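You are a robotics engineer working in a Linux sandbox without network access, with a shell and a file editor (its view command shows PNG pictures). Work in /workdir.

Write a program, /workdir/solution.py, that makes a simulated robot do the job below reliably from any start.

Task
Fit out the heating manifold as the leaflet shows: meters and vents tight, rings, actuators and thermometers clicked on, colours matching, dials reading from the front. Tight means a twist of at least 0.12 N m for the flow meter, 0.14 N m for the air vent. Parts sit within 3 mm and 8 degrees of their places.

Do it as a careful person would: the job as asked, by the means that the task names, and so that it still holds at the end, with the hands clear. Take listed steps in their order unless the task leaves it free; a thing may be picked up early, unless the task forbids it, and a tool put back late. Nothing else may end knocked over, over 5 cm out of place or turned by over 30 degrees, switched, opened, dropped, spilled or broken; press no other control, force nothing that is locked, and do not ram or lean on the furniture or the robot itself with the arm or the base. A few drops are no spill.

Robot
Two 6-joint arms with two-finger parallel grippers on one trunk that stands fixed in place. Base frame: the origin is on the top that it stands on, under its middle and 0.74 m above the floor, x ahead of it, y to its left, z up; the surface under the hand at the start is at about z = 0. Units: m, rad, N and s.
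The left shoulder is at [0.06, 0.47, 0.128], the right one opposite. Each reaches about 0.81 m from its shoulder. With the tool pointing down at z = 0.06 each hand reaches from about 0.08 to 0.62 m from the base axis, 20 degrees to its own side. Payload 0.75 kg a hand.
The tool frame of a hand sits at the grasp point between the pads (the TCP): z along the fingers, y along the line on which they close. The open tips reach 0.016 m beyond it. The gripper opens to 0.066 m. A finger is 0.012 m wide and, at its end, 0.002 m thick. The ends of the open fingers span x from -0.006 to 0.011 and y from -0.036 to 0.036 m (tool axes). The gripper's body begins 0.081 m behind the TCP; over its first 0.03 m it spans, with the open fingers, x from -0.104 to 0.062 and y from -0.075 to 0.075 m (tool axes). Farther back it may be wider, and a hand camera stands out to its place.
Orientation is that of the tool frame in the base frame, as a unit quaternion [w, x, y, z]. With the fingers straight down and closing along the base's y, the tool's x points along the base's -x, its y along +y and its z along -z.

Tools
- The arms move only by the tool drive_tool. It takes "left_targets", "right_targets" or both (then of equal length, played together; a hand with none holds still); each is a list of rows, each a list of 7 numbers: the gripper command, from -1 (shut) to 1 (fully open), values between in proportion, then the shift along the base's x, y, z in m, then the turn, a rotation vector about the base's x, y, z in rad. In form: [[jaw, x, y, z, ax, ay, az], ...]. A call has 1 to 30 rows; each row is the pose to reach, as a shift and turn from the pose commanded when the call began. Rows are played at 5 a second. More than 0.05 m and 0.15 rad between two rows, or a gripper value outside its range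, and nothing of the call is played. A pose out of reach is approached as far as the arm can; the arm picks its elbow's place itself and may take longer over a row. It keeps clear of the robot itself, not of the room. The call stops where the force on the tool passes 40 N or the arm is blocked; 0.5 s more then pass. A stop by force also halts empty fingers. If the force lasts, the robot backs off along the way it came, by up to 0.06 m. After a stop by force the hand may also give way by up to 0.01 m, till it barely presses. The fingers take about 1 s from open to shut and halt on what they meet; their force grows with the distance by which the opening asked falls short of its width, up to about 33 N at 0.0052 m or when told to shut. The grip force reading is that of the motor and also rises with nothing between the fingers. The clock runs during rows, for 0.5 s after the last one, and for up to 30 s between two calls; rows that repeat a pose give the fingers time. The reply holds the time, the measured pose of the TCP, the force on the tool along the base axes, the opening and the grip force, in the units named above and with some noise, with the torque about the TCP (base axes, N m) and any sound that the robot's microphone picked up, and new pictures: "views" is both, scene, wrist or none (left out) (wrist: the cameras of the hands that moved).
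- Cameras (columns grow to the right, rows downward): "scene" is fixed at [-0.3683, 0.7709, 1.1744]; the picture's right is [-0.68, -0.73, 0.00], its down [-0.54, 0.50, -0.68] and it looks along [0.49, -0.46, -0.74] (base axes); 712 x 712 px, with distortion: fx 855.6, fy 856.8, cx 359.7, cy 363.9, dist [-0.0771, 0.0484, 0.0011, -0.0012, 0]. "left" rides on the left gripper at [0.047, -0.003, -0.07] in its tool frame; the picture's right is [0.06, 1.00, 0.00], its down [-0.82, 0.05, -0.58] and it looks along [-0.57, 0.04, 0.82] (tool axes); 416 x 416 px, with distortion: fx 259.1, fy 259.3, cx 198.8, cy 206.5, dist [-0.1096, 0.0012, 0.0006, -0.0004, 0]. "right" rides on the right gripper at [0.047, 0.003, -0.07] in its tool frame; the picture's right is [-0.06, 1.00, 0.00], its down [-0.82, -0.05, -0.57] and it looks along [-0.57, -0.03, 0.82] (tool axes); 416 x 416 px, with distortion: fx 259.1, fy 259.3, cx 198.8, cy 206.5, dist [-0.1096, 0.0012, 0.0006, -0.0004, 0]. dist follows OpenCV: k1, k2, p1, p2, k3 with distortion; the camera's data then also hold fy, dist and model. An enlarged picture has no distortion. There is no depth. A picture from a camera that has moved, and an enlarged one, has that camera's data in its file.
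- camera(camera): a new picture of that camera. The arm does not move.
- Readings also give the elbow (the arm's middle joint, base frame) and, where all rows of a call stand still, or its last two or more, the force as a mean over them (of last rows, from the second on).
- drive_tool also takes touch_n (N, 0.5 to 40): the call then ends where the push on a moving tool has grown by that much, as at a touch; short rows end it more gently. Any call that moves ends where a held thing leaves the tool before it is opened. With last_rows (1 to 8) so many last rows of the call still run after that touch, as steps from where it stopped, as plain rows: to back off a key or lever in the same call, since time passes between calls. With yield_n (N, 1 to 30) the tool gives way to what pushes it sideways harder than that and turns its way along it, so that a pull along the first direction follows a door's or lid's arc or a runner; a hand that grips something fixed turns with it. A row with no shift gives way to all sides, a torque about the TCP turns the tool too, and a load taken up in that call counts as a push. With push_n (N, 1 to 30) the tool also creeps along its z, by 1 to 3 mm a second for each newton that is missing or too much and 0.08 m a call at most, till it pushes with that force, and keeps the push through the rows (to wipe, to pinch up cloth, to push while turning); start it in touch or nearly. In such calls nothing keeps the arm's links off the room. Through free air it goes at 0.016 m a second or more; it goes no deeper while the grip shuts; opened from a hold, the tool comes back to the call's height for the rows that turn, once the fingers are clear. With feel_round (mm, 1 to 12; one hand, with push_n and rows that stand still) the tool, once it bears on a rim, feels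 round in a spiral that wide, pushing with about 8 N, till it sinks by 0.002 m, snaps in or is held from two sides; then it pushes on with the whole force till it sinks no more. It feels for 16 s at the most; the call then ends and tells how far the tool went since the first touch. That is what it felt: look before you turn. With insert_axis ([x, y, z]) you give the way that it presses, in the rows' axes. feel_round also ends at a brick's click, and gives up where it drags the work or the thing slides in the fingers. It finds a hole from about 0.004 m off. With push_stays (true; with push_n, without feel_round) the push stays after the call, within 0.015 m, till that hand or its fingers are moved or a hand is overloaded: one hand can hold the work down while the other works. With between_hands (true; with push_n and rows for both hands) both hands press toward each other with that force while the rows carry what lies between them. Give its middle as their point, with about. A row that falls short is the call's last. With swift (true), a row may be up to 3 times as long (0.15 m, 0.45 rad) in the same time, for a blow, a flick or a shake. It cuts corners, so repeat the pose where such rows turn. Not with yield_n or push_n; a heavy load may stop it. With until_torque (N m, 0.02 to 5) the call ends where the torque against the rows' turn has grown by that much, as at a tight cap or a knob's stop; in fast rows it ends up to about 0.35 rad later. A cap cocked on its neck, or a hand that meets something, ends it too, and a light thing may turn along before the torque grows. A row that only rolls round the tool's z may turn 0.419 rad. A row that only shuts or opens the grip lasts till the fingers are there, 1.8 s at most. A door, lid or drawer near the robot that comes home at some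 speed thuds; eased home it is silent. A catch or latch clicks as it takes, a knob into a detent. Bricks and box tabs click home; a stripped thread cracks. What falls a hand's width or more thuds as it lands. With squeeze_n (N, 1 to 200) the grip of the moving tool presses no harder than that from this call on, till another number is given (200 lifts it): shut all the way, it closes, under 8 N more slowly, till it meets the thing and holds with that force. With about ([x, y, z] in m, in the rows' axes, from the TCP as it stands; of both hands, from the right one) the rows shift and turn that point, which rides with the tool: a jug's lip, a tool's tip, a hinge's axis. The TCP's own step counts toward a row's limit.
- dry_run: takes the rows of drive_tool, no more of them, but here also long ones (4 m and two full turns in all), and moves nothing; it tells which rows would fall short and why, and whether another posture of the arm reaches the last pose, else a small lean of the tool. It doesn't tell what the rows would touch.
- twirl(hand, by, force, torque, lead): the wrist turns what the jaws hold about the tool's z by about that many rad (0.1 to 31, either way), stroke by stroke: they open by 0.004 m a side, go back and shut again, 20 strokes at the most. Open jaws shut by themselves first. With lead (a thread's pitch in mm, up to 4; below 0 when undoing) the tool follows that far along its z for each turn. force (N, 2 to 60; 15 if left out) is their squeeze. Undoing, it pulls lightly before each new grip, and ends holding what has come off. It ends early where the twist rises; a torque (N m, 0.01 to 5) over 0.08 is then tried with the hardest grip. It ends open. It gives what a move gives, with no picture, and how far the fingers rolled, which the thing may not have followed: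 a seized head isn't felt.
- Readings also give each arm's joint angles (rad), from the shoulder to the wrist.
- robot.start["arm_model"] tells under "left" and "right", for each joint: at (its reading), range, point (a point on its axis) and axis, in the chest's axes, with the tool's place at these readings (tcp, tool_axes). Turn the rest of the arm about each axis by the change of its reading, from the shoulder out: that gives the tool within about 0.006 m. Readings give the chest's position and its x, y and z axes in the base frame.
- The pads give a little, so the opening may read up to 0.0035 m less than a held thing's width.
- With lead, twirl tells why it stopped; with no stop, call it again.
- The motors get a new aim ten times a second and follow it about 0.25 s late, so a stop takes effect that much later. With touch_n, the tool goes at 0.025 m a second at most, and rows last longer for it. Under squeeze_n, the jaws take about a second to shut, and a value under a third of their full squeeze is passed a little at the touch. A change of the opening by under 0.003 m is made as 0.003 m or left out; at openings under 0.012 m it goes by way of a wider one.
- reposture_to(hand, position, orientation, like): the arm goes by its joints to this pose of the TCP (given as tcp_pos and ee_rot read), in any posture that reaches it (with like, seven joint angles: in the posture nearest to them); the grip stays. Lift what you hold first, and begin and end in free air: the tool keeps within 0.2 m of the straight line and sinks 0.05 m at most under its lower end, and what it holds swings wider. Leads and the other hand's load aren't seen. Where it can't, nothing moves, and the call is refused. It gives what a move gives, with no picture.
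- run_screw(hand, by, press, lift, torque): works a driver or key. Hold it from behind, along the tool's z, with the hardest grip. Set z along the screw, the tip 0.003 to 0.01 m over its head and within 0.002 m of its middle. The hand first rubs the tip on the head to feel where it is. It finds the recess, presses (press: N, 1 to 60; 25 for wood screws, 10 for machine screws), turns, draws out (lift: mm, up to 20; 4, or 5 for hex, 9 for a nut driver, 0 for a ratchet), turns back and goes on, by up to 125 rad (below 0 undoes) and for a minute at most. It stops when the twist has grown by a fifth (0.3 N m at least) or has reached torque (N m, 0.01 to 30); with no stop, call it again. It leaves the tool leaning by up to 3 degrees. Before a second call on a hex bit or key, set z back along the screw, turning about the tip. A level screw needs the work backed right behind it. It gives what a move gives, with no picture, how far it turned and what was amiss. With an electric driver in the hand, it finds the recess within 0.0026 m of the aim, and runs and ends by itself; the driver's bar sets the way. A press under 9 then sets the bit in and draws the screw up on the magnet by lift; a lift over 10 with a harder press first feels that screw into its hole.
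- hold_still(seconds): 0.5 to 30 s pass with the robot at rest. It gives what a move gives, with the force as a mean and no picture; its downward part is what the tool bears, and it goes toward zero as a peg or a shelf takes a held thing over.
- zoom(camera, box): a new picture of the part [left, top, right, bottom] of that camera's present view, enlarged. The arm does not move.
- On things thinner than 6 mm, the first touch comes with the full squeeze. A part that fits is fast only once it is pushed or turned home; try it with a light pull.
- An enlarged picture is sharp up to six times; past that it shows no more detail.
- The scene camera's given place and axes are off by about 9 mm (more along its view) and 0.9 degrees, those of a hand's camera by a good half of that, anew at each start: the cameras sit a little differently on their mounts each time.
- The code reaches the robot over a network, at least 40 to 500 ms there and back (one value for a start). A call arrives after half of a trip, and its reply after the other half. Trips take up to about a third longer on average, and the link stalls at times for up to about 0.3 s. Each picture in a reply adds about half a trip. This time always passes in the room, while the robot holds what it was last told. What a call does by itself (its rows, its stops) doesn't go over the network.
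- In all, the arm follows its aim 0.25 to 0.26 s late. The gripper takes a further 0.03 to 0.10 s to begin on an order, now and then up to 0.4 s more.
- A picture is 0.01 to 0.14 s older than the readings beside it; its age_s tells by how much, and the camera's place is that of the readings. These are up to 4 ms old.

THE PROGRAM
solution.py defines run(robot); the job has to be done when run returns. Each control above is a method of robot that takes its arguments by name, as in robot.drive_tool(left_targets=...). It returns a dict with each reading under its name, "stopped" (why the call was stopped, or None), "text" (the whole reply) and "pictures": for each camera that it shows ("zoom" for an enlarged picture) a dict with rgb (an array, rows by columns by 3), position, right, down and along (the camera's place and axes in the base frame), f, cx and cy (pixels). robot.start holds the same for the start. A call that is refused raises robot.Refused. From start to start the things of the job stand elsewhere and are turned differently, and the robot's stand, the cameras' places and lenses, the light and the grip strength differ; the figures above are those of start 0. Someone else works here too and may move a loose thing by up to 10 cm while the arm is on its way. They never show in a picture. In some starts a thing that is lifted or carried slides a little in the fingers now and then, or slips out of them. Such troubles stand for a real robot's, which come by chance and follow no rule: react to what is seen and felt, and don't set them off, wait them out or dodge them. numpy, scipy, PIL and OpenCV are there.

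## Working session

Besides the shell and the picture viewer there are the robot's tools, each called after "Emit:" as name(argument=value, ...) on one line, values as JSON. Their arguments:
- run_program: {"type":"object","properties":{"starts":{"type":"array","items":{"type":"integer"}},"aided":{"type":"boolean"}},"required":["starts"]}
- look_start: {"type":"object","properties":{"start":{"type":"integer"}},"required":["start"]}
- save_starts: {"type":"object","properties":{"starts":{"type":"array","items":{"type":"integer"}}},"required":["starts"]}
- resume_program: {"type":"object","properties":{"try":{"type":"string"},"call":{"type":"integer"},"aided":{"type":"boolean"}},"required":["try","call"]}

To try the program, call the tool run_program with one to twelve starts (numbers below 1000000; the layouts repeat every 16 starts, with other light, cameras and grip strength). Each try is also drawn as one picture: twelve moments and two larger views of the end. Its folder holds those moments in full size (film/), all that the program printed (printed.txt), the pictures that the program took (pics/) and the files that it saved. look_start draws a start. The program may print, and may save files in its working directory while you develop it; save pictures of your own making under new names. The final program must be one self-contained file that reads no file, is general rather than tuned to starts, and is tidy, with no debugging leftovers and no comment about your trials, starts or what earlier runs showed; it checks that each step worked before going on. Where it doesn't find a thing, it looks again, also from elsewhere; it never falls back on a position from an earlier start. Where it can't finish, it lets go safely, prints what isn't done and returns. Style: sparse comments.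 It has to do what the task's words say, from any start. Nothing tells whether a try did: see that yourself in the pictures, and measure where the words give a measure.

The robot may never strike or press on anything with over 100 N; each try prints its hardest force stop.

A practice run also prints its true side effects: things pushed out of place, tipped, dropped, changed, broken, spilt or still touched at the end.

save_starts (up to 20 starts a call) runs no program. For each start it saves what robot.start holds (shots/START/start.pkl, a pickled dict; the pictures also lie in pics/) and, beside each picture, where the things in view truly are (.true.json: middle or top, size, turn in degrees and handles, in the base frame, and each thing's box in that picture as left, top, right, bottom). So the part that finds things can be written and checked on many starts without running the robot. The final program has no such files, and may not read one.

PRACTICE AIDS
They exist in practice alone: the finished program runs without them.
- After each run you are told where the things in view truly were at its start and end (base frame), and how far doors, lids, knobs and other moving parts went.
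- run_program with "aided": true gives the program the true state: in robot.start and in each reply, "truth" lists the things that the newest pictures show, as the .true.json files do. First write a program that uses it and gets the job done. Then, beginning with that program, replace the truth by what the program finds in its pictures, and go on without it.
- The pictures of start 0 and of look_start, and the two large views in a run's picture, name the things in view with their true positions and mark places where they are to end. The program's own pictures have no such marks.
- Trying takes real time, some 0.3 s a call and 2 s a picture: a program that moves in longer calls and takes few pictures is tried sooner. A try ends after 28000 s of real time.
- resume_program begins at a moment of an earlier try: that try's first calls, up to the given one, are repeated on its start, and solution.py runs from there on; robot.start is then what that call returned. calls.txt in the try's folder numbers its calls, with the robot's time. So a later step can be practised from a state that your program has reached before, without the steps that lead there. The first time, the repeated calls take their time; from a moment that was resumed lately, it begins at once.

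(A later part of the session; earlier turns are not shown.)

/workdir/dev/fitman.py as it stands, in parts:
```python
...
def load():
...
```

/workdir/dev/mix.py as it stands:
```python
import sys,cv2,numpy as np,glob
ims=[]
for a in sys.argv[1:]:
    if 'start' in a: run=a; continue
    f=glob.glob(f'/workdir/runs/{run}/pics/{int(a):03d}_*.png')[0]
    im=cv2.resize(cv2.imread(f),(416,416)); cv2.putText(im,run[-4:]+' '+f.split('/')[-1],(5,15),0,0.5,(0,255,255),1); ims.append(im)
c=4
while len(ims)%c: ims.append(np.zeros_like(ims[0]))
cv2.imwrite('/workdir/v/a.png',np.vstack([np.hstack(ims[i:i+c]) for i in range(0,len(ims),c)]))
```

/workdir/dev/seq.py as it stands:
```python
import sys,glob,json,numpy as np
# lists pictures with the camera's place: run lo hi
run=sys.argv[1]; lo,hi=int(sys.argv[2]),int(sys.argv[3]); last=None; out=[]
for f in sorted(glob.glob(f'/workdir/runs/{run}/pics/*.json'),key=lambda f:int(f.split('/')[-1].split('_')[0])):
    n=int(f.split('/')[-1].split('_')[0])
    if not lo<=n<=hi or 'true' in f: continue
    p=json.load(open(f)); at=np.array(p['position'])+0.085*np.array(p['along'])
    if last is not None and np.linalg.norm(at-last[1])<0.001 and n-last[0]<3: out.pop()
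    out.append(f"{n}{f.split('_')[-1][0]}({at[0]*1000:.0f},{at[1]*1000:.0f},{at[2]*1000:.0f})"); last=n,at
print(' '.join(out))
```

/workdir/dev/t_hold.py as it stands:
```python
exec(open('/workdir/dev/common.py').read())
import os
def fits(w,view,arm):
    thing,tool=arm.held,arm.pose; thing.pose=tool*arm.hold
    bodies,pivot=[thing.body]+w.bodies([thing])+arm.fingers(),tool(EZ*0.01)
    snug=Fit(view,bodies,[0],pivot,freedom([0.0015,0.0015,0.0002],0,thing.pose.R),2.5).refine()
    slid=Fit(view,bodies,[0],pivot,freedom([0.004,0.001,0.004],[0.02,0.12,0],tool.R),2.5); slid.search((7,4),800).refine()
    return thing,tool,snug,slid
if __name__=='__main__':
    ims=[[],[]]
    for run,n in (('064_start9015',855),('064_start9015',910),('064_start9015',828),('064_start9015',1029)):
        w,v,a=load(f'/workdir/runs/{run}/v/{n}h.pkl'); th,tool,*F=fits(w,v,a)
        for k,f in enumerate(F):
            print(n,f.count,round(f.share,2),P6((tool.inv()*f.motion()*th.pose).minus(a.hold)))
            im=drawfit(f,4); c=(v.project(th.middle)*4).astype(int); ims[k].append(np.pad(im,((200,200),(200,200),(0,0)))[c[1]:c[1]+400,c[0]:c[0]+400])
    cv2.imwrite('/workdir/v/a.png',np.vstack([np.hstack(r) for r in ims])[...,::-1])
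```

View /workdir/v/a.png

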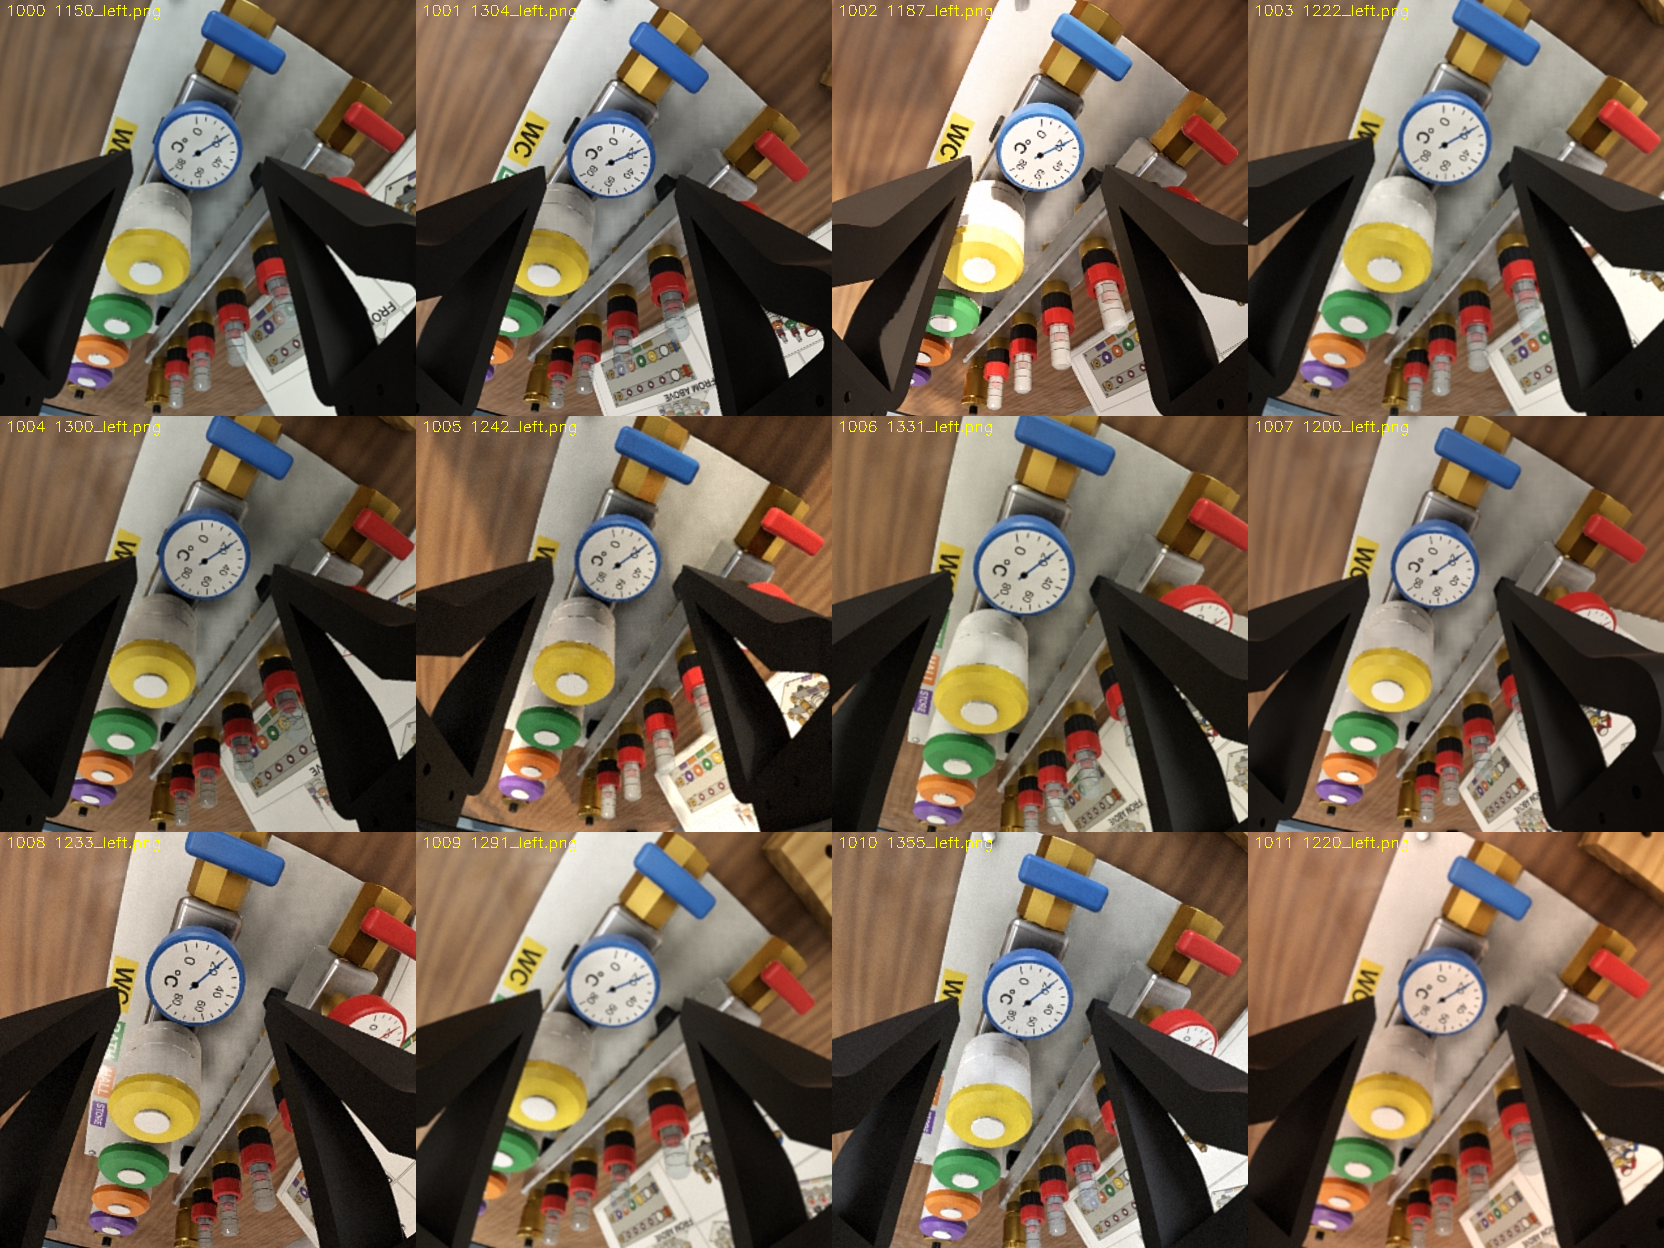

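Emit:
run_program(starts=[11012,11013,11014,11015,12000,12001,12004,12006,12009,12011,12012,12013])

```text
start 11012: the program ran to its end; ended at 1476 s after 1141 calls; force stops 0; side effects: none; picture: runs/070_start11012/film.png
truly, at the start (base frame, m): lock collar middle [0.524, 0.462, 0.006], turned 42.0 degrees; lock collar middle [0.173, 0.29, 0.006], turned 76.0 degrees; lock collar middle [0.191, 0.146, 0.006], turned 160.0 degrees; lock collar middle [0.061, 0.308, 0.006], turned -129.0 degrees; flow meter middle [0.357, 0.435, 0.05], turned -108.0 degrees; valve adapter ring middle [0.167, -0.209, 0.006], turned -96.0 degrees; yellow actuator middle [0.209, -0.406, 0.026], turned -97.0 degrees; flow meter middle [0.341, 0.384, 0.05], turned -108.0 degrees; valve adapter ring middle [0.189, -0.314, 0.006], turned -115.0 degrees; green actuator middle [0.377, -0.279, 0.026], turned -78.0 degrees; flow meter middle [0.325, 0.334, 0.05], turned -108.0 degrees; valve adapter ring middle [0.314, -0.287, 0.006], turned -86.0 degrees; orange actuator middle [0.37, -0.438, 0.026], turned -108.0 degrees; flow meter middle [0.308, 0.284, 0.05], turned -108.0 degrees; valve adapter ring middle [0.317, -0.361, 0.006], turned -72.0 degrees; purple actuator middle [0.46, -0.374, 0.026], turned -75.0 degrees
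truly, at the end (base frame, m): lock collar middle [0.355, 0.047, 0.09], turned -93.0 degrees; lock collar middle [0.355, -0.062, 0.09], turned 180.0 degrees; lock collar middle [0.354, -0.118, 0.09], turned 174.0 degrees; lock collar middle [0.355, -0.008, 0.09], turned 141.0 degrees; flow meter middle [0.355, 0.047, 0.092], turned 162.0 degrees; yellow actuator middle [0.27, 0.047, 0.092], turned -156.0 degrees; flow meter middle [0.355, -0.008, 0.092], turned 92.0 degrees; green actuator middle [0.27, -0.008, 0.092], turned -94.0 degrees; flow meter middle [0.355, -0.062, 0.092], turned 106.0 degrees; orange actuator middle [0.27, -0.063, 0.092], turned -64.0 degrees; flow meter middle [0.355, -0.118, 0.092], turned -108.0 degrees; purple actuator middle [0.27, -0.118, 0.092], turned -31.0 degrees; air vent middle [0.27, -0.173, 0.089], turned 166.0 degrees; red thermometer middle [0.355, 0.105, 0.078], turned -90.0 degrees; air vent middle [0.355, -0.173, 0.089], turned -180.0 degrees; blue thermometer middle [0.27, 0.105, 0.078], turned -91.0 degrees
Trying again after: the adapter ring is not where it was seen

start 11013: the program ran to its end; ended at 1645 s after 1291 calls; force stops 0; side effects: none; picture: runs/070_start11013/film.png
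truly, at the start (base frame, m): lock collar middle [0.237, 0.46, 0.006], turned -151.0 degrees; lock collar middle [0.195, 0.359, 0.006], turned -134.0 degrees; lock collar middle [0.144, 0.296, 0.006], turned -20.0 degrees; lock collar middle [0.464, 0.139, 0.006], turned 61.0 degrees; flow meter middle [0.392, 0.378, 0.05], turned -99.0 degrees; valve adapter ring middle [0.134, -0.265, 0.006], turned -74.0 degrees; yellow actuator middle [0.226, -0.41, 0.021], turned -179.0 degrees; flow meter middle [0.384, 0.325, 0.05], turned -99.0 degrees; valve adapter ring middle [0.154, -0.333, 0.006], turned -91.0 degrees; green actuator middle [0.389, -0.255, 0.026], turned -84.0 degrees; flow meter middle [0.376, 0.273, 0.05], turned -99.0 degrees; valve adapter ring middle [0.245, -0.273, 0.006], turned -136.0 degrees; orange actuator middle [0.419, -0.411, 0.026], turned -81.0 degrees; flow meter middle [0.369, 0.22, 0.05], turned -99.0 degrees; valve adapter ring middle [0.272, -0.344, 0.006], turned -101.0 degrees; purple actuator middle [0.319, -0.407, 0.026], turned -68.0 degrees
truly, at the end (base frame, m): lock collar middle [0.355, 0.048, 0.09], turned 120.0 degrees; lock collar middle [0.356, -0.008, 0.09], turned 60.0 degrees; lock collar middle [0.355, -0.062, 0.09], turned 43.0 degrees; lock collar middle [0.354, -0.118, 0.09], turned 46.0 degrees; flow meter middle [0.355, 0.048, 0.092], turned -171.0 degrees; yellow actuator middle [0.27, 0.047, 0.092], turned -134.0 degrees; flow meter middle [0.355, -0.008, 0.092], turned 52.0 degrees; green actuator middle [0.27, -0.008, 0.092], turned -99.0 degrees; flow meter middle [0.355, -0.062, 0.092], turned 113.0 degrees; orange actuator middle [0.27, -0.062, 0.092], turned -20.0 degrees; flow meter middle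 [0.355, -0.118, 0.092], turned -100.0 degrees; purple actuator middle [0.27, -0.118, 0.092], turned -23.0 degrees; air vent middle [0.27, -0.173, 0.089], turned -174.0 degrees; red thermometer middle [0.355, 0.105, 0.078], turned -90.0 degrees; air vent middle [0.355, -0.173, 0.089], turned -114.0 degrees; blue thermometer middle [0.27, 0.105, 0.078], turned -90.0 degrees

start 11014: the program ran to its end; ended at 1505 s after 1192 calls; force stops 0; side effects: none; picture: runs/070_start11014/film.png
truly, at the start (base frame, m): lock collar middle [0.413, 0.526, 0.006], turned 43.0 degrees; lock collar middle [0.431, 0.633, 0.006], turned 39.0 degrees; flow meter middle [0.268, 0.643, 0.05], turned -81.0 degrees; valve adapter ring middle [0.118, 0.016, 0.006], turned -108.0 degrees; yellow actuator middle [0.092, -0.162, 0.026], turned -122.0 degrees; flow meter middle [0.276, 0.59, 0.05], turned -81.0 degrees; valve adapter ring middle [0.171, -0.133, 0.006], turned 26.0 degrees; green actuator middle [0.441, -0.009, 0.026], turned -118.0 degrees; flow meter middle [0.283, 0.538, 0.05], turned -81.0 degrees; valve adapter ring middle [0.195, -0.029, 0.006], turned -93.0 degrees; orange actuator middle [0.199, -0.213, 0.021], turned 81.0 degrees; flow meter middle [0.291, 0.485, 0.05], turned -81.0 degrees; valve adapter ring middle [0.246, -0.085, 0.006], turned -76.0 degrees; purple actuator middle [0.402, -0.107, 0.026], turned -94.0 degrees; air vent middle [0.208, 0.634, 0.047], turned -81.0 degrees; red thermometer middle [0.224, 0.529, 0.024], turned -81.0 degrees
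truly, at the end (base frame, m): lock collar middle [0.305, 0.133, 0.09], turned 44.0 degrees; lock collar middle [0.305, 0.243, 0.09], turned -125.0 degrees; lock collar middle [0.305, 0.188, 0.09], turned 47.0 degrees; lock collar middle [0.306, 0.298, 0.09], turned -61.0 degrees; flow meter middle [0.305, 0.298, 0.092], turned 112.0 degrees; yellow actuator middle [0.22, 0.297, 0.092], turned -122.0 degrees; flow meter middle [0.305, 0.243, 0.092], turned 113.0 degrees; green actuator middle [0.22, 0.243, 0.092], turned 17.0 degrees; flow meter middle [0.305, 0.188, 0.092], turned 84.0 degrees; orange actuator middle [0.22, 0.187, 0.092], turned 13.0 degrees; flow meter middle [0.305, 0.133, 0.092], turned 17.0 degrees; purple actuator middle [0.22, 0.132, 0.092], turned 70.0 degrees; air vent middle [0.22, 0.077, 0.089], turned -136.0 degrees; red thermometer middle [0.305, 0.355, 0.078], turned -90.0 degrees; air vent middle [0.305, 0.077, 0.089], turned -93.0 degrees; blue thermometer middle [0.22, 0.355, 0.078], turned -90.0 degrees

start 11015: the program ran to its end; ended at 1904 s after 1156 calls; force stops 0; side effects: none; picture: runs/070_start11015/film.png
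truly, at the start (base frame, m): lock collar middle [0.141, 0.104, 0.006], turned 6.0 degrees; lock collar middle [0.557, 0.39, 0.006], turned 94.0 degrees; lock collar middle [0.52, 0.313, 0.006], turned 45.0 degrees; lock collar middle [0.182, -0.088, 0.006], turned 168.0 degrees; flow meter middle [0.399, 0.386, 0.05], turned -101.0 degrees; valve adapter ring middle [0.204, -0.288, 0.006], turned -122.0 degrees; yellow actuator middle [0.223, -0.454, 0.026], turned -86.0 degrees; flow meter middle [0.389, 0.334, 0.05], turned -101.0 degrees; valve adapter ring middle [0.099, -0.321, 0.006], turned -64.0 degrees; green actuator middle [0.402, -0.285, 0.026], turned -79.0 degrees; flow meter middle [0.379, 0.282, 0.05], turned -101.0 degrees; valve adapter ring middle [0.278, -0.268, 0.006], turned -76.0 degrees; orange actuator middle [0.307, -0.411, 0.026], turned -79.0 degrees; flow meter middle [0.369, 0.23, 0.05], turned -101.0 degrees; valve adapter ring middle [0.29, -0.348, 0.006], turned -89.0 degrees; purple actuator middle [0.473, -0.323, 0.026], turned -80.0 degrees
truly, at the end (base frame, m): lock collar middle [0.355, -0.063, 0.09], turned 35.0 degrees; lock collar middle [0.354, 0.048, 0.09], turned -26.0 degrees; lock collar middle [0.355, -0.007, 0.09], turned -45.0 degrees; lock collar middle [0.355, -0.118, 0.09], turned -116.0 degrees; flow meter middle [0.355, 0.048, 0.092], turned 168.0 degrees; yellow actuator middle [0.27, 0.048, 0.092], turned -115.0 degrees; flow meter middle [0.355, -0.007, 0.092], turned 99.0 degrees; green actuator middle [0.27, -0.007, 0.092], turned -49.0 degrees; flow meter middle [0.355, -0.062, 0.092], turned 79.0 degrees; orange actuator middle [0.27, -0.062, 0.092], turned -35.0 degrees; flow meter middle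 [0.355, -0.117, 0.092], turned -100.0 degrees; purple actuator middle [0.27, -0.117, 0.092], turned -35.0 degrees; air vent middle [0.27, -0.173, 0.089], turned -171.0 degrees; red thermometer middle [0.355, 0.105, 0.078], turned -90.0 degrees; air vent middle [0.355, -0.173, 0.089], turned -162.0 degrees; blue thermometer middle [0.27, 0.105, 0.078], turned -91.0 degrees

start 12000: the program ran to its end; ended at 7001 s after 3531 calls; force stops 0; side effects: none; picture: runs/070_start12000/film.png
truly, at the start (base frame, m): lock collar middle [0.21, 0.491, 0.006], turned 7.0 degrees; lock collar middle [0.506, 0.5, 0.006], turned 38.0 degrees; lock collar middle [0.073, 0.188, 0.006], turned 140.0 degrees; lock collar middle [0.163, 0.338, 0.006], turned -123.0 degrees; flow meter middle [0.337, 0.561, 0.05], turned -77.0 degrees; valve adapter ring middle [0.129, -0.108, 0.006], turned -89.0 degrees; yellow actuator middle [0.168, -0.322, 0.021], turned -29.0 degrees; flow meter middle [0.349, 0.509, 0.05], turned -77.0 degrees; valve adapter ring middle [0.177, -0.246, 0.006], turned -111.0 degrees; green actuator middle [0.405, -0.174, 0.026], turned -85.0 degrees; flow meter middle [0.36, 0.457, 0.05], turned -77.0 degrees; valve adapter ring middle [0.328, -0.179, 0.006], turned -124.0 degrees; orange actuator middle [0.446, -0.318, 0.026], turned -118.0 degrees; flow meter middle [0.372, 0.406, 0.05], turned -77.0 degrees; valve adapter ring middle [0.25, -0.255, 0.006], turned -63.0 degrees; purple actuator middle [0.47, -0.181, 0.026], turned -75.0 degrees
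truly, at the end (base frame, m): lock collar middle [0.354, 0.093, 0.09], turned -114.0 degrees; lock collar middle [0.354, 0.148, 0.09], turned -97.0 degrees; lock collar middle [0.355, -0.017, 0.09], turned -69.0 degrees; lock collar middle [0.355, 0.038, 0.09], turned 162.0 degrees; flow meter middle [0.355, 0.148, 0.092], turned 148.0 degrees; yellow actuator middle [0.27, 0.147, 0.092], turned 90.0 degrees; flow meter middle [0.355, 0.093, 0.092], turned -137.0 degrees; green actuator middle [0.27, 0.092, 0.092], turned -163.0 degrees; flow meter middle [0.355, 0.038, 0.092], turned -168.0 degrees; orange actuator middle [0.27, 0.037, 0.092], turned -73.0 degrees; flow meter middle [0.355, -0.017, 0.092], turned 20.0 degrees; purple actuator middle [0.27, -0.017, 0.092], turned 64.0 degrees; air vent middle [0.355, -0.073, 0.089], turned 27.0 degrees; red thermometer middle [0.355, 0.205, 0.078], turned -89.0 degrees; air vent middle [0.319, -0.007, 0.018], turned -162.0 degrees; blue thermometer middle [0.27, 0.205, 0.078], turned -89.0 degrees
Trying again after: the air vent on the supply bar is not in its place
Trying again after: no air vent can be taken
Trying again after: no air vent can be taken
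Trying again after: no air vent can be taken
Trying again after: no air vent can be taken
Trying again after: no air vent can be taken
Trying again after: no air vent can be taken
Trying again after: no air vent can be taken
Trying again after: no air vent can be taken
Trying again after: no air vent can be taken
Trying again after: no air vent can be taken
Trying again after: no air vent can be taken
Trying again after: no air vent can be taken
Trying again after: stopped in row 5 (right hand): the held thing left the tool; the commanded pose is now the measured one
Trying again after: stopped in row 6 (right hand): the held thing left the tool; the commanded pose is now the measured one
Trying again after: no air vent can be taken
Trying again after: no air vent can be taken
Trying again after: no air vent can be taken
Trying again after: no air vent can be taken
Trying again after: no air vent can be taken
Trying again after: the air vent is not where it was seen
Trying again after: no air vent can be taken
Trying again after: no air vent can be taken
Trying again after: no air vent can be taken
Trying again after: no air vent can be taken
Trying again after: no air vent can be taken
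Trying again after: no air vent can be taken
Not done: air vent on the return bar

start 12001: the program ran to its end; ended at 1561 s after 1189 calls; force stops 0; side effects: none; picture: runs/070_start12001/film.png
truly, at the start (base frame, m): lock collar middle [0.201, 0.228, 0.006], turned -72.0 degrees; lock collar middle [0.142, -0.04, 0.006], turned 150.0 degrees; lock collar middle [0.181, 0.465, 0.006], turned 98.0 degrees; lock collar middle [0.159, 0.371, 0.006], turned 152.0 degrees; flow meter middle [0.403, 0.392, 0.05], turned -91.0 degrees; valve adapter ring middle [0.166, -0.173, 0.006], turned -106.0 degrees; yellow actuator middle [0.127, -0.296, 0.026], turned -128.0 degrees; flow meter middle [0.402, 0.339, 0.05], turned -91.0 degrees; valve adapter ring middle [0.222, -0.308, 0.006], turned -74.0 degrees; green actuator middle [0.38, -0.289, 0.021], turned -179.0 degrees; flow meter middle [0.401, 0.286, 0.05], turned -91.0 degrees; valve adapter ring middle [0.31, -0.27, 0.006], turned -71.0 degrees; orange actuator middle [0.226, -0.427, 0.026], turned -98.0 degrees; flow meter middle [0.4, 0.233, 0.05], turned -91.0 degrees; valve adapter ring middle [0.309, -0.329, 0.006], turned -75.0 degrees; purple actuator middle [0.334, -0.406, 0.026], turned -87.0 degrees
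truly, at the end (base frame, m): lock collar middle [0.356, -0.007, 0.09], turned -101.0 degrees; lock collar middle [0.354, -0.118, 0.09], turned 164.0 degrees; lock collar middle [0.355, 0.048, 0.09], turned -2.0 degrees; lock collar middle [0.355, -0.062, 0.09], turned -59.0 degrees; flow meter middle [0.355, 0.048, 0.092], turned -177.0 degrees; yellow actuator middle [0.27, 0.047, 0.092], turned 142.0 degrees; flow meter middle [0.355, -0.007, 0.092], turned -122.0 degrees; green actuator middle [0.27, -0.007, 0.092], turned -17.0 degrees; flow meter middle [0.355, -0.062, 0.092], turned 77.0 degrees; orange actuator middle [0.27, -0.062, 0.092], turned -53.0 degrees; flow meter middle [0.355, -0.118, 0.092], turned -96.0 degrees; purple actuator middle [0.27, -0.117, 0.092], turned -42.0 degrees; air vent middle [0.27, -0.173, 0.089], turned -157.0 degrees; red thermometer middle [0.355, 0.105, 0.078], turned -91.0 degrees; air vent middle [0.355, -0.173, 0.089], turned -106.0 degrees; blue thermometer middle [0.27, 0.105, 0.078], turned -91.0 degrees
Trying again after: the lock collar is not where it was seen

start 12004: the program ran to its end; ended at 1736 s after 1182 calls; force stops 0; side effects: none; picture: runs/070_start12004/film.png
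truly, at the start (base frame, m): lock collar middle [0.524, 0.462, 0.006], turned 42.0 degrees; lock collar middle [0.173, 0.29, 0.006], turned 76.0 degrees; lock collar middle [0.191, 0.146, 0.006], turned 160.0 degrees; lock collar middle [0.061, 0.308, 0.006], turned -129.0 degrees; flow meter middle [0.357, 0.435, 0.05], turned -108.0 degrees; valve adapter ring middle [0.167, -0.209, 0.006], turned -96.0 degrees; yellow actuator middle [0.209, -0.406, 0.026], turned -97.0 degrees; flow meter middle [0.341, 0.384, 0.05], turned -108.0 degrees; valve adapter ring middle [0.189, -0.314, 0.006], turned -115.0 degrees; green actuator middle [0.377, -0.279, 0.026], turned -78.0 degrees; flow meter middle [0.325, 0.334, 0.05], turned -108.0 degrees; valve adapter ring middle [0.314, -0.287, 0.006], turned -86.0 degrees; orange actuator middle [0.37, -0.438, 0.026], turned -108.0 degrees; flow meter middle [0.308, 0.284, 0.05], turned -108.0 degrees; valve adapter ring middle [0.317, -0.361, 0.006], turned -72.0 degrees; purple actuator middle [0.46, -0.374, 0.026], turned -75.0 degrees
truly, at the end (base frame, m): lock collar middle [0.355, 0.048, 0.09], turned -93.0 degrees; lock collar middle [0.355, -0.063, 0.09], turned -179.0 degrees; lock collar middle [0.355, -0.118, 0.09], turned 174.0 degrees; lock collar middle [0.355, -0.008, 0.09], turned 141.0 degrees; flow meter middle [0.355, 0.048, 0.092], turned 162.0 degrees; yellow actuator middle [0.27, 0.048, 0.092], turned -156.0 degrees; flow meter middle [0.355, -0.008, 0.092], turned 61.0 degrees; green actuator middle [0.27, -0.007, 0.092], turned -50.0 degrees; flow meter middle [0.355, -0.063, 0.092], turned 72.0 degrees; orange actuator middle [0.27, -0.063, 0.092], turned -63.0 degrees; flow meter middle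 [0.355, -0.118, 0.092], turned -107.0 degrees; purple actuator middle [0.27, -0.118, 0.092], turned -30.0 degrees; air vent middle [0.27, -0.173, 0.089], turned 167.0 degrees; red thermometer middle [0.355, 0.105, 0.078], turned -90.0 degrees; air vent middle [0.355, -0.173, 0.089], turned 171.0 degrees; blue thermometer middle [0.27, 0.105, 0.078], turned -89.0 degrees
Trying again after: the green actuator is not where it was seen

start 12006: the program ran to its end; ended at 1492 s after 1107 calls; force stops 0; side effects: none; picture: runs/070_start12006/film.png
truly, at the start (base frame, m): lock collar middle [0.413, 0.526, 0.006], turned 43.0 degrees; lock collar middle [0.431, 0.633, 0.006], turned 39.0 degrees; lock collar middle [0.12, 0.589, 0.006], turned -148.0 degrees; lock collar middle [0.164, 0.779, 0.006], turned 89.0 degrees; flow meter middle [0.268, 0.643, 0.05], turned -81.0 degrees; yellow actuator middle [0.092, -0.162, 0.026], turned -122.0 degrees; flow meter middle [0.276, 0.59, 0.05], turned -81.0 degrees; valve adapter ring middle [0.171, -0.133, 0.006], turned 26.0 degrees; green actuator middle [0.441, -0.009, 0.026], turned -118.0 degrees; flow meter middle [0.283, 0.538, 0.05], turned -81.0 degrees; valve adapter ring middle [0.195, -0.029, 0.006], turned -93.0 degrees; orange actuator middle [0.199, -0.213, 0.021], turned 81.0 degrees; flow meter middle [0.291, 0.485, 0.05], turned -81.0 degrees; valve adapter ring middle [0.246, -0.085, 0.006], turned -76.0 degrees; purple actuator middle [0.402, -0.107, 0.026], turned -94.0 degrees; air vent middle [0.208, 0.634, 0.047], turned -81.0 degrees
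truly, at the end (base frame, m): lock collar middle [0.304, 0.133, 0.09], turned 59.0 degrees; lock collar middle [0.305, 0.242, 0.09], turned -125.0 degrees; lock collar middle [0.305, 0.188, 0.09], turned 47.0 degrees; lock collar middle [0.306, 0.297, 0.09], turned -60.0 degrees; flow meter middle [0.305, 0.297, 0.092], turned 128.0 degrees; yellow actuator middle [0.22, 0.297, 0.092], turned -106.0 degrees; flow meter middle [0.305, 0.242, 0.092], turned 113.0 degrees; green actuator middle [0.22, 0.243, 0.092], turned 17.0 degrees; flow meter middle [0.305, 0.188, 0.092], turned 69.0 degrees; orange actuator middle [0.22, 0.188, 0.092], turned 15.0 degrees; flow meter middle [0.305, 0.133, 0.092], turned 38.0 degrees; purple actuator middle [0.22, 0.133, 0.092], turned 71.0 degrees; air vent middle [0.22, 0.077, 0.089], turned -96.0 degrees; red thermometer middle [0.305, 0.355, 0.078], turned -91.0 degrees; air vent middle [0.305, 0.077, 0.089], turned -93.0 degrees; blue thermometer middle [0.22, 0.355, 0.078], turned -91.0 degrees

start 12009: the program ran to its end; ended at 1685 s after 1212 calls; force stops 0; side effects: none; picture: runs/070_start12009/film.png
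truly, at the start (base frame, m): lock collar middle [0.027, 0.254, 0.006], turned -130.0 degrees; lock collar middle [0.275, 0.22, 0.006], turned 87.0 degrees; lock collar middle [0.162, 0.147, 0.006], turned 173.0 degrees; lock collar middle [0.202, 0.463, 0.006], turned 153.0 degrees; flow meter middle [0.42, 0.414, 0.05], turned -76.0 degrees; valve adapter ring middle [0.172, -0.259, 0.006], turned -89.0 degrees; yellow actuator middle [0.139, -0.323, 0.026], turned -66.0 degrees; flow meter middle [0.433, 0.363, 0.05], turned -76.0 degrees; valve adapter ring middle [0.236, -0.29, 0.006], turned -116.0 degrees; green actuator middle [0.366, -0.276, 0.026], turned -76.0 degrees; flow meter middle [0.447, 0.311, 0.05], turned -76.0 degrees; valve adapter ring middle [0.303, -0.254, 0.006], turned -92.0 degrees; orange actuator middle [0.299, -0.47, 0.021], turned 61.0 degrees; flow meter middle [0.46, 0.26, 0.05], turned -76.0 degrees; valve adapter ring middle [0.308, -0.349, 0.006], turned -110.0 degrees; purple actuator middle [0.392, -0.394, 0.026], turned -121.0 degrees
truly, at the end (base frame, m): lock collar middle [0.355, -0.008, 0.09], turned -130.0 degrees; lock collar middle [0.355, -0.063, 0.09], turned -137.0 degrees; lock collar middle [0.356, -0.117, 0.09], turned -171.0 degrees; lock collar middle [0.355, 0.048, 0.09], turned 48.0 degrees; flow meter middle [0.355, 0.048, 0.092], turned 150.0 degrees; yellow actuator middle [0.27, 0.048, 0.092], turned -155.0 degrees; flow meter middle [0.355, -0.007, 0.092], turned -115.0 degrees; green actuator middle [0.27, -0.007, 0.092], turned -91.0 degrees; flow meter middle [0.355, -0.062, 0.092], turned 79.0 degrees; orange actuator middle [0.27, -0.062, 0.092], turned 103.0 degrees; flow meter middle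 [0.355, -0.117, 0.092], turned -105.0 degrees; purple actuator middle [0.27, -0.117, 0.092], turned -79.0 degrees; air vent middle [0.27, -0.173, 0.089], turned -148.0 degrees; red thermometer middle [0.355, 0.105, 0.078], turned -90.0 degrees; air vent middle [0.355, -0.173, 0.089], turned -133.0 degrees; blue thermometer middle [0.27, 0.105, 0.078], turned -90.0 degrees
Trying again after: stopped in row 11 (right hand): the held thing left the tool; the commanded pose is now the measured one

start 12011: the program ran to its end; ended at 1747 s after 1190 calls; force stops 0; side effects: none; picture: runs/070_start12011/film.png
truly, at the start (base frame, m): lock collar middle [0.161, 0.255, 0.006], turned 46.0 degrees; lock collar middle [0.604, 0.357, 0.006], turned 56.0 degrees; lock collar middle [0.467, 0.549, 0.006], turned -64.0 degrees; lock collar middle [0.16, -0.06, 0.006], turned 22.0 degrees; flow meter middle [0.376, 0.463, 0.05], turned -100.0 degrees; valve adapter ring middle [0.201, -0.214, 0.006], turned -104.0 degrees; yellow actuator middle [0.137, -0.253, 0.026], turned -80.0 degrees; flow meter middle [0.367, 0.411, 0.05], turned -100.0 degrees; valve adapter ring middle [0.241, -0.305, 0.006], turned -98.0 degrees; green actuator middle [0.425, -0.221, 0.021], turned 137.0 degrees; flow meter middle [0.358, 0.359, 0.05], turned -100.0 degrees; valve adapter ring middle [0.305, -0.208, 0.006], turned -75.0 degrees; orange actuator middle [0.269, -0.396, 0.026], turned -95.0 degrees; flow meter middle [0.349, 0.307, 0.05], turned -100.0 degrees; valve adapter ring middle [0.34, -0.285, 0.006], turned -90.0 degrees; purple actuator middle [0.4, -0.344, 0.026], turned -86.0 degrees
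truly, at the end (base frame, m): lock collar middle [0.356, -0.013, 0.09], turned 16.0 degrees; lock collar middle [0.355, 0.042, 0.09], turned -170.0 degrees; lock collar middle [0.355, 0.098, 0.09], turned 161.0 degrees; lock collar middle [0.356, -0.068, 0.09], turned 51.0 degrees; flow meter middle [0.355, 0.098, 0.092], turned 170.0 degrees; yellow actuator middle [0.27, 0.098, 0.092], turned -95.0 degrees; flow meter middle [0.355, 0.043, 0.092], turned -145.0 degrees; green actuator middle [0.27, 0.043, 0.092], turned 90.0 degrees; flow meter middle [0.355, -0.012, 0.092], turned 110.0 degrees; orange actuator middle [0.27, -0.012, 0.092], turned -66.0 degrees; flow meter middle [0.355, -0.067, 0.092], turned 95.0 degrees; purple actuator middle [0.27, -0.067, 0.092], turned -57.0 degrees; air vent middle [0.27, -0.123, 0.089], turned 163.0 degrees; red thermometer middle [0.355, 0.155, 0.078], turned -90.0 degrees; air vent middle [0.355, -0.123, 0.089], turned -171.0 degrees; blue thermometer middle [0.27, 0.155, 0.078], turned -91.0 degrees
Trying again after: the hand did not get to the flow meter
Trying again after: the adapter ring is not where it was seen

start 12012: the program ran to its end; ended at 1855 s after 1227 calls; force stops 0; side effects: none; picture: runs/070_start12012/film.png
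truly, at the start (base frame, m): lock collar middle [0.429, 0.314, 0.006], turned 157.0 degrees; lock collar middle [0.436, 0.501, 0.006], turned 114.0 degrees; lock collar middle [0.187, 0.393, 0.006], turned -11.0 degrees; lock collar middle [0.166, 0.275, 0.006], turned 2.0 degrees; flow meter middle [0.32, 0.404, 0.05], turned -83.0 degrees; valve adapter ring middle [0.247, -0.252, 0.006], turned -82.0 degrees; flow meter middle [0.326, 0.352, 0.05], turned -83.0 degrees; valve adapter ring middle [0.181, -0.357, 0.006], turned 108.0 degrees; green actuator middle [0.404, -0.25, 0.026], turned -76.0 degrees; flow meter middle [0.333, 0.299, 0.05], turned -83.0 degrees; valve adapter ring middle [0.36, -0.319, 0.006], turned -117.0 degrees; orange actuator middle [0.447, -0.329, 0.021], turned -60.0 degrees; flow meter middle [0.339, 0.247, 0.05], turned -83.0 degrees; valve adapter ring middle [0.26, -0.312, 0.006], turned -98.0 degrees; purple actuator middle [0.307, -0.404, 0.026], turned -105.0 degrees; air vent middle [0.26, 0.397, 0.047], turned -83.0 degrees
truly, at the end (base frame, m): lock collar middle [0.355, -0.062, 0.09], turned 113.0 degrees; lock collar middle [0.355, 0.048, 0.09], turned -21.0 degrees; lock collar middle [0.354, -0.007, 0.09], turned -165.0 degrees; lock collar middle [0.355, -0.118, 0.09], turned 92.0 degrees; flow meter middle [0.355, 0.048, 0.092], turned -165.0 degrees; yellow actuator middle [0.27, 0.048, 0.092], turned -113.0 degrees; flow meter middle [0.355, -0.007, 0.092], turned -172.0 degrees; green actuator middle [0.27, -0.007, 0.092], turned 1.0 degrees; flow meter middle [0.355, -0.062, 0.092], turned 100.0 degrees; orange actuator middle [0.27, -0.062, 0.092], turned -62.0 degrees; flow meter middle [0.355, -0.117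, 0.092], turned -89.0 degrees; purple actuator middle [0.27, -0.117, 0.092], turned -61.0 degrees; air vent middle [0.27, -0.173, 0.089], turned -164.0 degrees; red thermometer middle [0.355, 0.105, 0.078], turned -90.0 degrees; air vent middle [0.355, -0.173, 0.089], turned -137.0 degrees; blue thermometer middle [0.27, 0.105, 0.078], turned -89.0 degrees
Trying again after: the yellow actuator is not where it was seen

start 12013: the program ran to its end; ended at 1534 s after 1115 calls; force stops 0; side effects: none; picture: runs/070_start12013/film.png
truly, at the start (base frame, m): lock collar middle [0.44, 0.226, 0.006], turned 83.0 degrees; lock collar middle [0.468, 0.572, 0.006], turned 81.0 degrees; lock collar middle [0.388, 0.631, 0.006], turned -78.0 degrees; lock collar middle [0.431, 0.483, 0.006], turned -88.0 degrees; flow meter middle [0.34, 0.523, 0.05], turned -94.0 degrees; valve adapter ring middle [0.197, -0.185, 0.006], turned -94.0 degrees; yellow actuator middle [0.179, -0.318, 0.026], turned -89.0 degrees; flow meter middle [0.337, 0.47, 0.05], turned -94.0 degrees; valve adapter ring middle [0.223, -0.258, 0.006], turned -96.0 degrees; green actuator middle [0.431, -0.171, 0.026], turned -117.0 degrees; flow meter middle [0.333, 0.417, 0.05], turned -94.0 degrees; valve adapter ring middle [0.288, -0.188, 0.006], turned -109.0 degrees; orange actuator middle [0.271, -0.36, 0.026], turned -115.0 degrees; flow meter middle [0.33, 0.364, 0.05], turned -94.0 degrees; valve adapter ring middle [0.313, -0.26, 0.006], turned -109.0 degrees; purple actuator middle [0.464, -0.245, 0.026], turned -54.0 degrees
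truly, at the end (base frame, m): lock collar middle [0.354, -0.017, 0.09], turned -142.0 degrees; lock collar middle [0.355, 0.092, 0.09], turned -69.0 degrees; lock collar middle [0.354, 0.148, 0.09], turned 133.0 degrees; lock collar middle [0.355, 0.038, 0.09], turned 91.0 degrees; flow meter middle [0.355, 0.148, 0.092], turned 166.0 degrees; yellow actuator middle [0.27, 0.148, 0.092], turned -45.0 degrees; flow meter middle [0.355, 0.092, 0.092], turned 100.0 degrees; green actuator middle [0.27, 0.092, 0.092], turned -101.0 degrees; flow meter middle [0.355, 0.038, 0.092], turned -154.0 degrees; orange actuator middle [0.27, 0.037, 0.092], turned -85.0 degrees; flow meter middle [0.355, -0.017, 0.092], turned -5.0 degrees; purple actuator middle [0.27, -0.018, 0.092], turned -9.0 degrees; air vent middle [0.27, -0.073, 0.089], turned -46.0 degrees; red thermometer middle [0.355, 0.205, 0.078], turned -90.0 degrees; air vent middle [0.355, -0.073, 0.089], turned 161.0 degrees; blue thermometer middle [0.27, 0.205, 0.078], turned -90.0 degrees
```

```bash
cd /workdir; python dev/seq.py 070_start12000 440 720
```

```text
455l(351,84,156) 457l(339,566,117) 464l(355,135,117) 473l(352,137,160) 477l(354,142,163) 499l(352,142,98) 520l(351,142,96) 542l(353,140,95) 562l(352,141,157) 566l(295,496,108) 573l(348,-78,136) 583l(350,-78,165) 585l(350,-77,164) 589l(350,-78,191) 596l(283,556,114) 604l(347,-76,133) 615l(346,-75,159) 622r(355,-79,150) 645r(355,-75,111) 670r(355,-77,111) 692r(354,-75,109) 716r(356,-76,149)
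```

```bash
cd /workdir && python dev/mix.py 070_start12000 566 573 583 585 589 596 604 615; sed -n 540,600p runs/070_start12000/calls.txt | tr '\n' ';'
```

```text
540 739.7 s camera;541 741.8 s drive_tool;542 741.9 s camera;543 742.1 s camera;544 742.9 s camera;545 745.0 s drive_tool;546 746.0 s drive_tool;547 746.9 s reposture_to;548 752.7 s drive_tool;549 752.8 s camera;550 753.0 s camera;551 755.2 s drive_tool;552 756.5 s drive_tool;553 758.0 s drive_tool;554 759.5 s drive_tool;555 765.3 s drive_tool;556 770.6 s drive_tool;557 770.8 s camera;558 771.0 s camera;559 773.4 s drive_tool;560 774.5 s drive_tool;561 775.6 s drive_tool;562 776.6 s drive_tool;563 777.9 s drive_tool;564 779.6 s drive_tool;565 781.1 s drive_tool;566 782.2 s drive_tool;567 783.8 s drive_tool;568 784.0 s camera;569 784.2 s camera;570 791.5 s drive_tool;571 796.1 s drive_tool;572 801.4 s drive_tool;573 805.6 s drive_tool;574 805.8 s camera;575 806.0 s camera;576 808.4 s drive_tool;577 809.4 s drive_tool;578 810.5 s drive_tool;579 811.4 s drive_tool;580 812.2 s drive_tool;581 813.1 s drive_tool;582 814.0 s drive_tool;583 814.9 s drive_tool;584 815.8 s drive_tool;585 816.6 s drive_tool;586 817.5 s drive_tool;587 818.4 s drive_tool;588 819.3 s drive_tool;589 820.1 s drive_tool;590 821.0 s drive_tool;591 821.9 s drive_tool;592 822.8 s drive_tool;593 823.6 s drive_tool;594 824.9 s drive_tool;595 826.0 s drive_tool;596 829.4 s drive_tool;597 829.5 s camera;598 829.8 s camera;599 831.2 s drive_tool;600 832.2 s drive_tool;
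```

View /workdir/v/a.png

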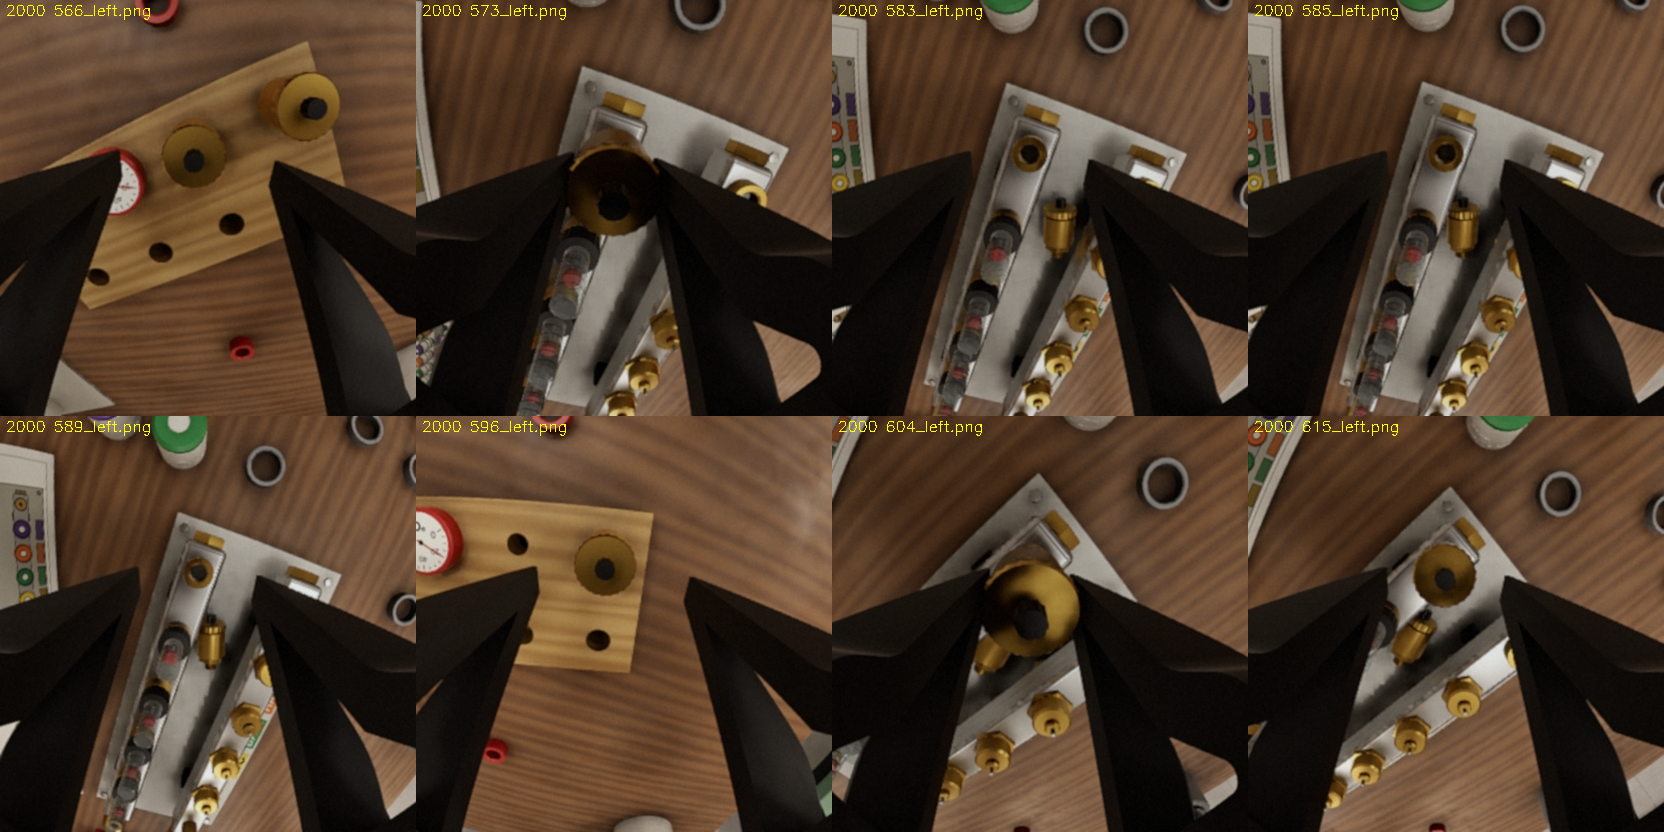

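```bash
cd /workdir && cat dev/t_hold5.py; cat runs/070_start12000/pics/573_left.json; python - <<'E'
import json,glob,numpy as np
for n in (565,566,572,573,582,583,584,585,588,589,595,596,603,604,614,615):
    f=glob.glob(f'/workdir/runs/070_start12000/pics/{n}_*.json')
    f=[x for x in f if 'true' not in x]
    if not f: continue
    p=json.load(open(f[0])); print(n,{k:(np.round(v,4).tolist() if k in('position','along','right') else v) for k,v in p.items() if k in('position','along','right','t','time_s','age_s')})
E
sed -n 505,545p runs/070_start12000/calls.txt | tr '\n' ';'
```

```text
__name__='x'; exec(open('/workdir/dev/t_hold.py').read())
def cases():
    for n in (956,972,1000,1013,1025,1049):
        w,v0,a=load('/workdir/runs/066_start9020/v/901h.pkl')
        v=View(loadpic(f'/workdir/runs/065_start9020/pics/{n}_left'))
        a.reading=v.given*a.mount.inv(); v.q=a.q=a.chain.inverse(a.reading)[0]; a.local=np.zeros(3); v.pose=a.camera_model(v.q)[0]; v.casts=v0.casts
        if n==1049: a.hold=Pose([0.0025,0,0.0195],rot(swing(a.hold.axis,a.pose.R.T@EZ))@a.hold.R)
        yield f'9020/{n}',w,v,a
    for f in sorted(sum([glob.glob(f'/workdir/runs/{r}_*/v/*h.pkl') for r in ('047','048','060','064','066')],[])):
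        try: w,v,a=load(f)
        except Exception as e: continue
        yield f[14:],w,v,a
rows=[]; part=int(sys.argv[1])
for k,(name,w,view,arm) in enumerate(cases()):
    if k%2!=part: continue
    thing,tool=arm.held,arm.pose; thing.pose=tool*arm.hold
    bodies,pivot=[thing.body]+w.bodies([thing])+arm.fingers(),tool(EZ*0.01)
    snug=Fit(view,bodies,[0],pivot,freedom([0.0015,0.0015,0.0002],0,thing.pose.R),2.5).refine()
    play=freedom([0.004,0.001,0.004],[0.02,0.12,0],tool.R)
    t=time.time()
    F=[Fit(view,bodies,[0],pivot,play,2.5).search((7,4),800).refine()]
    for sunk,turn in itertools.product((0,1),(-3,-1.5,0,1.5,3)):
        f=Fit(view,bodies,[0],pivot,play,2.5); f.x[[2,4]]=sunk,turn; F.append(f.refine())
    out=[]
    for f in [snug]+F:
        d=(f.motion()*thing.pose).minus(snug.motion()*thing.pose)
        out.append((f.count,f.share,d[2]*1000,np.degrees(norm(d[3:])),*P6((tool.inv()*f.motion()*thing.pose).minus(arm.hold))))
    rows.append((name,thing.kind.name.split()[-1],np.array(out),time.time()-t))
pickle.dump(rows,open(f'/workdir/dev/holds5_{part}.pkl','wb'))
{"position": [0.3547, -0.1063, 0.2155], "right": [-0.9562, -0.292, -0.0208], "down": [-0.2811, 0.8964, 0.3424], "along": [-0.0814, 0.3332, -0.9393], "f": 259.1, "cx": 198.8, "cy": 206.5, "fy": 259.3, "dist": [-0.1096, 0.0012, 0.0006, -0.0004, 0], "model": "radial", "age_s": 0.032}565 {'position': [0.2585, 0.5028, 0.1845], 'right': [0.2419, 0.9699, 0.0285], 'along': [0.4319, -0.0812, -0.8983], 'age_s': 0.028}
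566 {'position': [0.2585, 0.5028, 0.1843], 'right': [0.2418, 0.9699, 0.0285], 'along': [0.4317, -0.0812, -0.8984], 'age_s': 0.024}
572 {'position': [0.3547, -0.1063, 0.2155], 'right': [-0.9562, -0.292, -0.0208], 'along': [-0.0814, 0.3333, -0.9393], 'age_s': 0.046}
573 {'position': [0.3547, -0.1063, 0.2155], 'right': [-0.9562, -0.292, -0.0208], 'along': [-0.0814, 0.3332, -0.9393], 'age_s': 0.032}
583 {'position': [0.3553, -0.1023, 0.2461], 'right': [-0.9536, -0.2998, -0.0275], 'along': [-0.0625, 0.2864, -0.9561], 'age_s': 0.032}
584 {'position': [0.3552, -0.1021, 0.2448], 'right': [-0.9536, -0.2999, -0.0269], 'along': [-0.0638, 0.2887, -0.9553], 'age_s': 0.025}
585 {'position': [0.3551, -0.102, 0.2449], 'right': [-0.9536, -0.2999, -0.0269], 'along': [-0.0638, 0.2887, -0.9553], 'age_s': 0.034}
588 {'position': [0.3532, -0.0985, 0.2738], 'right': [-0.9531, -0.3008, -0.036], 'along': [-0.0405, 0.2442, -0.9689], 'age_s': 0.027}
589 {'position': [0.3532, -0.0985, 0.2737], 'right': [-0.9531, -0.3008, -0.036], 'along': [-0.0404, 0.2442, -0.9689], 'age_s': 0.016}
595 {'position': [0.2472, 0.5435, 0.19], 'right': [-0.2824, 0.959, 0.0216], 'along': [0.4216, 0.1443, -0.8953], 'age_s': 0.039}
596 {'position': [0.2471, 0.5435, 0.19], 'right': [-0.2824, 0.959, 0.0216], 'along': [0.4215, 0.1443, -0.8953], 'age_s': 0.016}
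603 {'position': [0.37, -0.0951, 0.2128], 'right': [-0.6878, -0.7255, 0.0234], 'along': [-0.2667, 0.2225, -0.9378], 'age_s': 0.027}
604 {'position': [0.3701, -0.0952, 0.2127], 'right': [-0.6877, -0.7256, 0.0234], 'along': [-0.2668, 0.2227, -0.9377], 'age_s': 0.044}
614 {'position': [0.3664, -0.0906, 0.2404], 'right': [-0.69, -0.7231, 0.032], 'along': [-0.238, 0.185, -0.9535], 'age_s': 0.032}
615 {'position': [0.3664, -0.0906, 0.2402], 'right': [-0.6901, -0.7231, 0.0319], 'along': [-0.2381, 0.1851, -0.9534], 'age_s': 0.029}
505 696.6 s drive_tool;506 697.6 s drive_tool;507 698.5 s drive_tool;508 699.4 s drive_tool;509 700.3 s drive_tool;510 701.2 s drive_tool;511 702.0 s drive_tool;512 702.9 s drive_tool;513 703.7 s drive_tool;514 705.0 s drive_tool;515 706.3 s drive_tool;516 708.3 s drive_tool;517 708.5 s camera;518 708.7 s camera;519 713.3 s drive_tool;520 713.4 s camera;521 713.6 s camera;522 716.0 s drive_tool;523 717.3 s drive_tool;524 718.8 s drive_tool;525 720.3 s drive_tool;526 726.5 s drive_tool;527 726.7 s camera;528 726.9 s camera;529 729.1 s drive_tool;530 730.3 s drive_tool;531 731.6 s drive_tool;532 732.8 s drive_tool;533 734.0 s drive_tool;534 735.3 s drive_tool;535 736.4 s drive_tool;536 737.4 s drive_tool;537 739.1 s drive_tool;538 739.2 s camera;539 739.5 s camera;540 739.7 s camera;541 741.8 s drive_tool;542 741.9 s camera;543 742.1 s camera;544 742.9 s camera;545 745.0 s drive_tool;
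```

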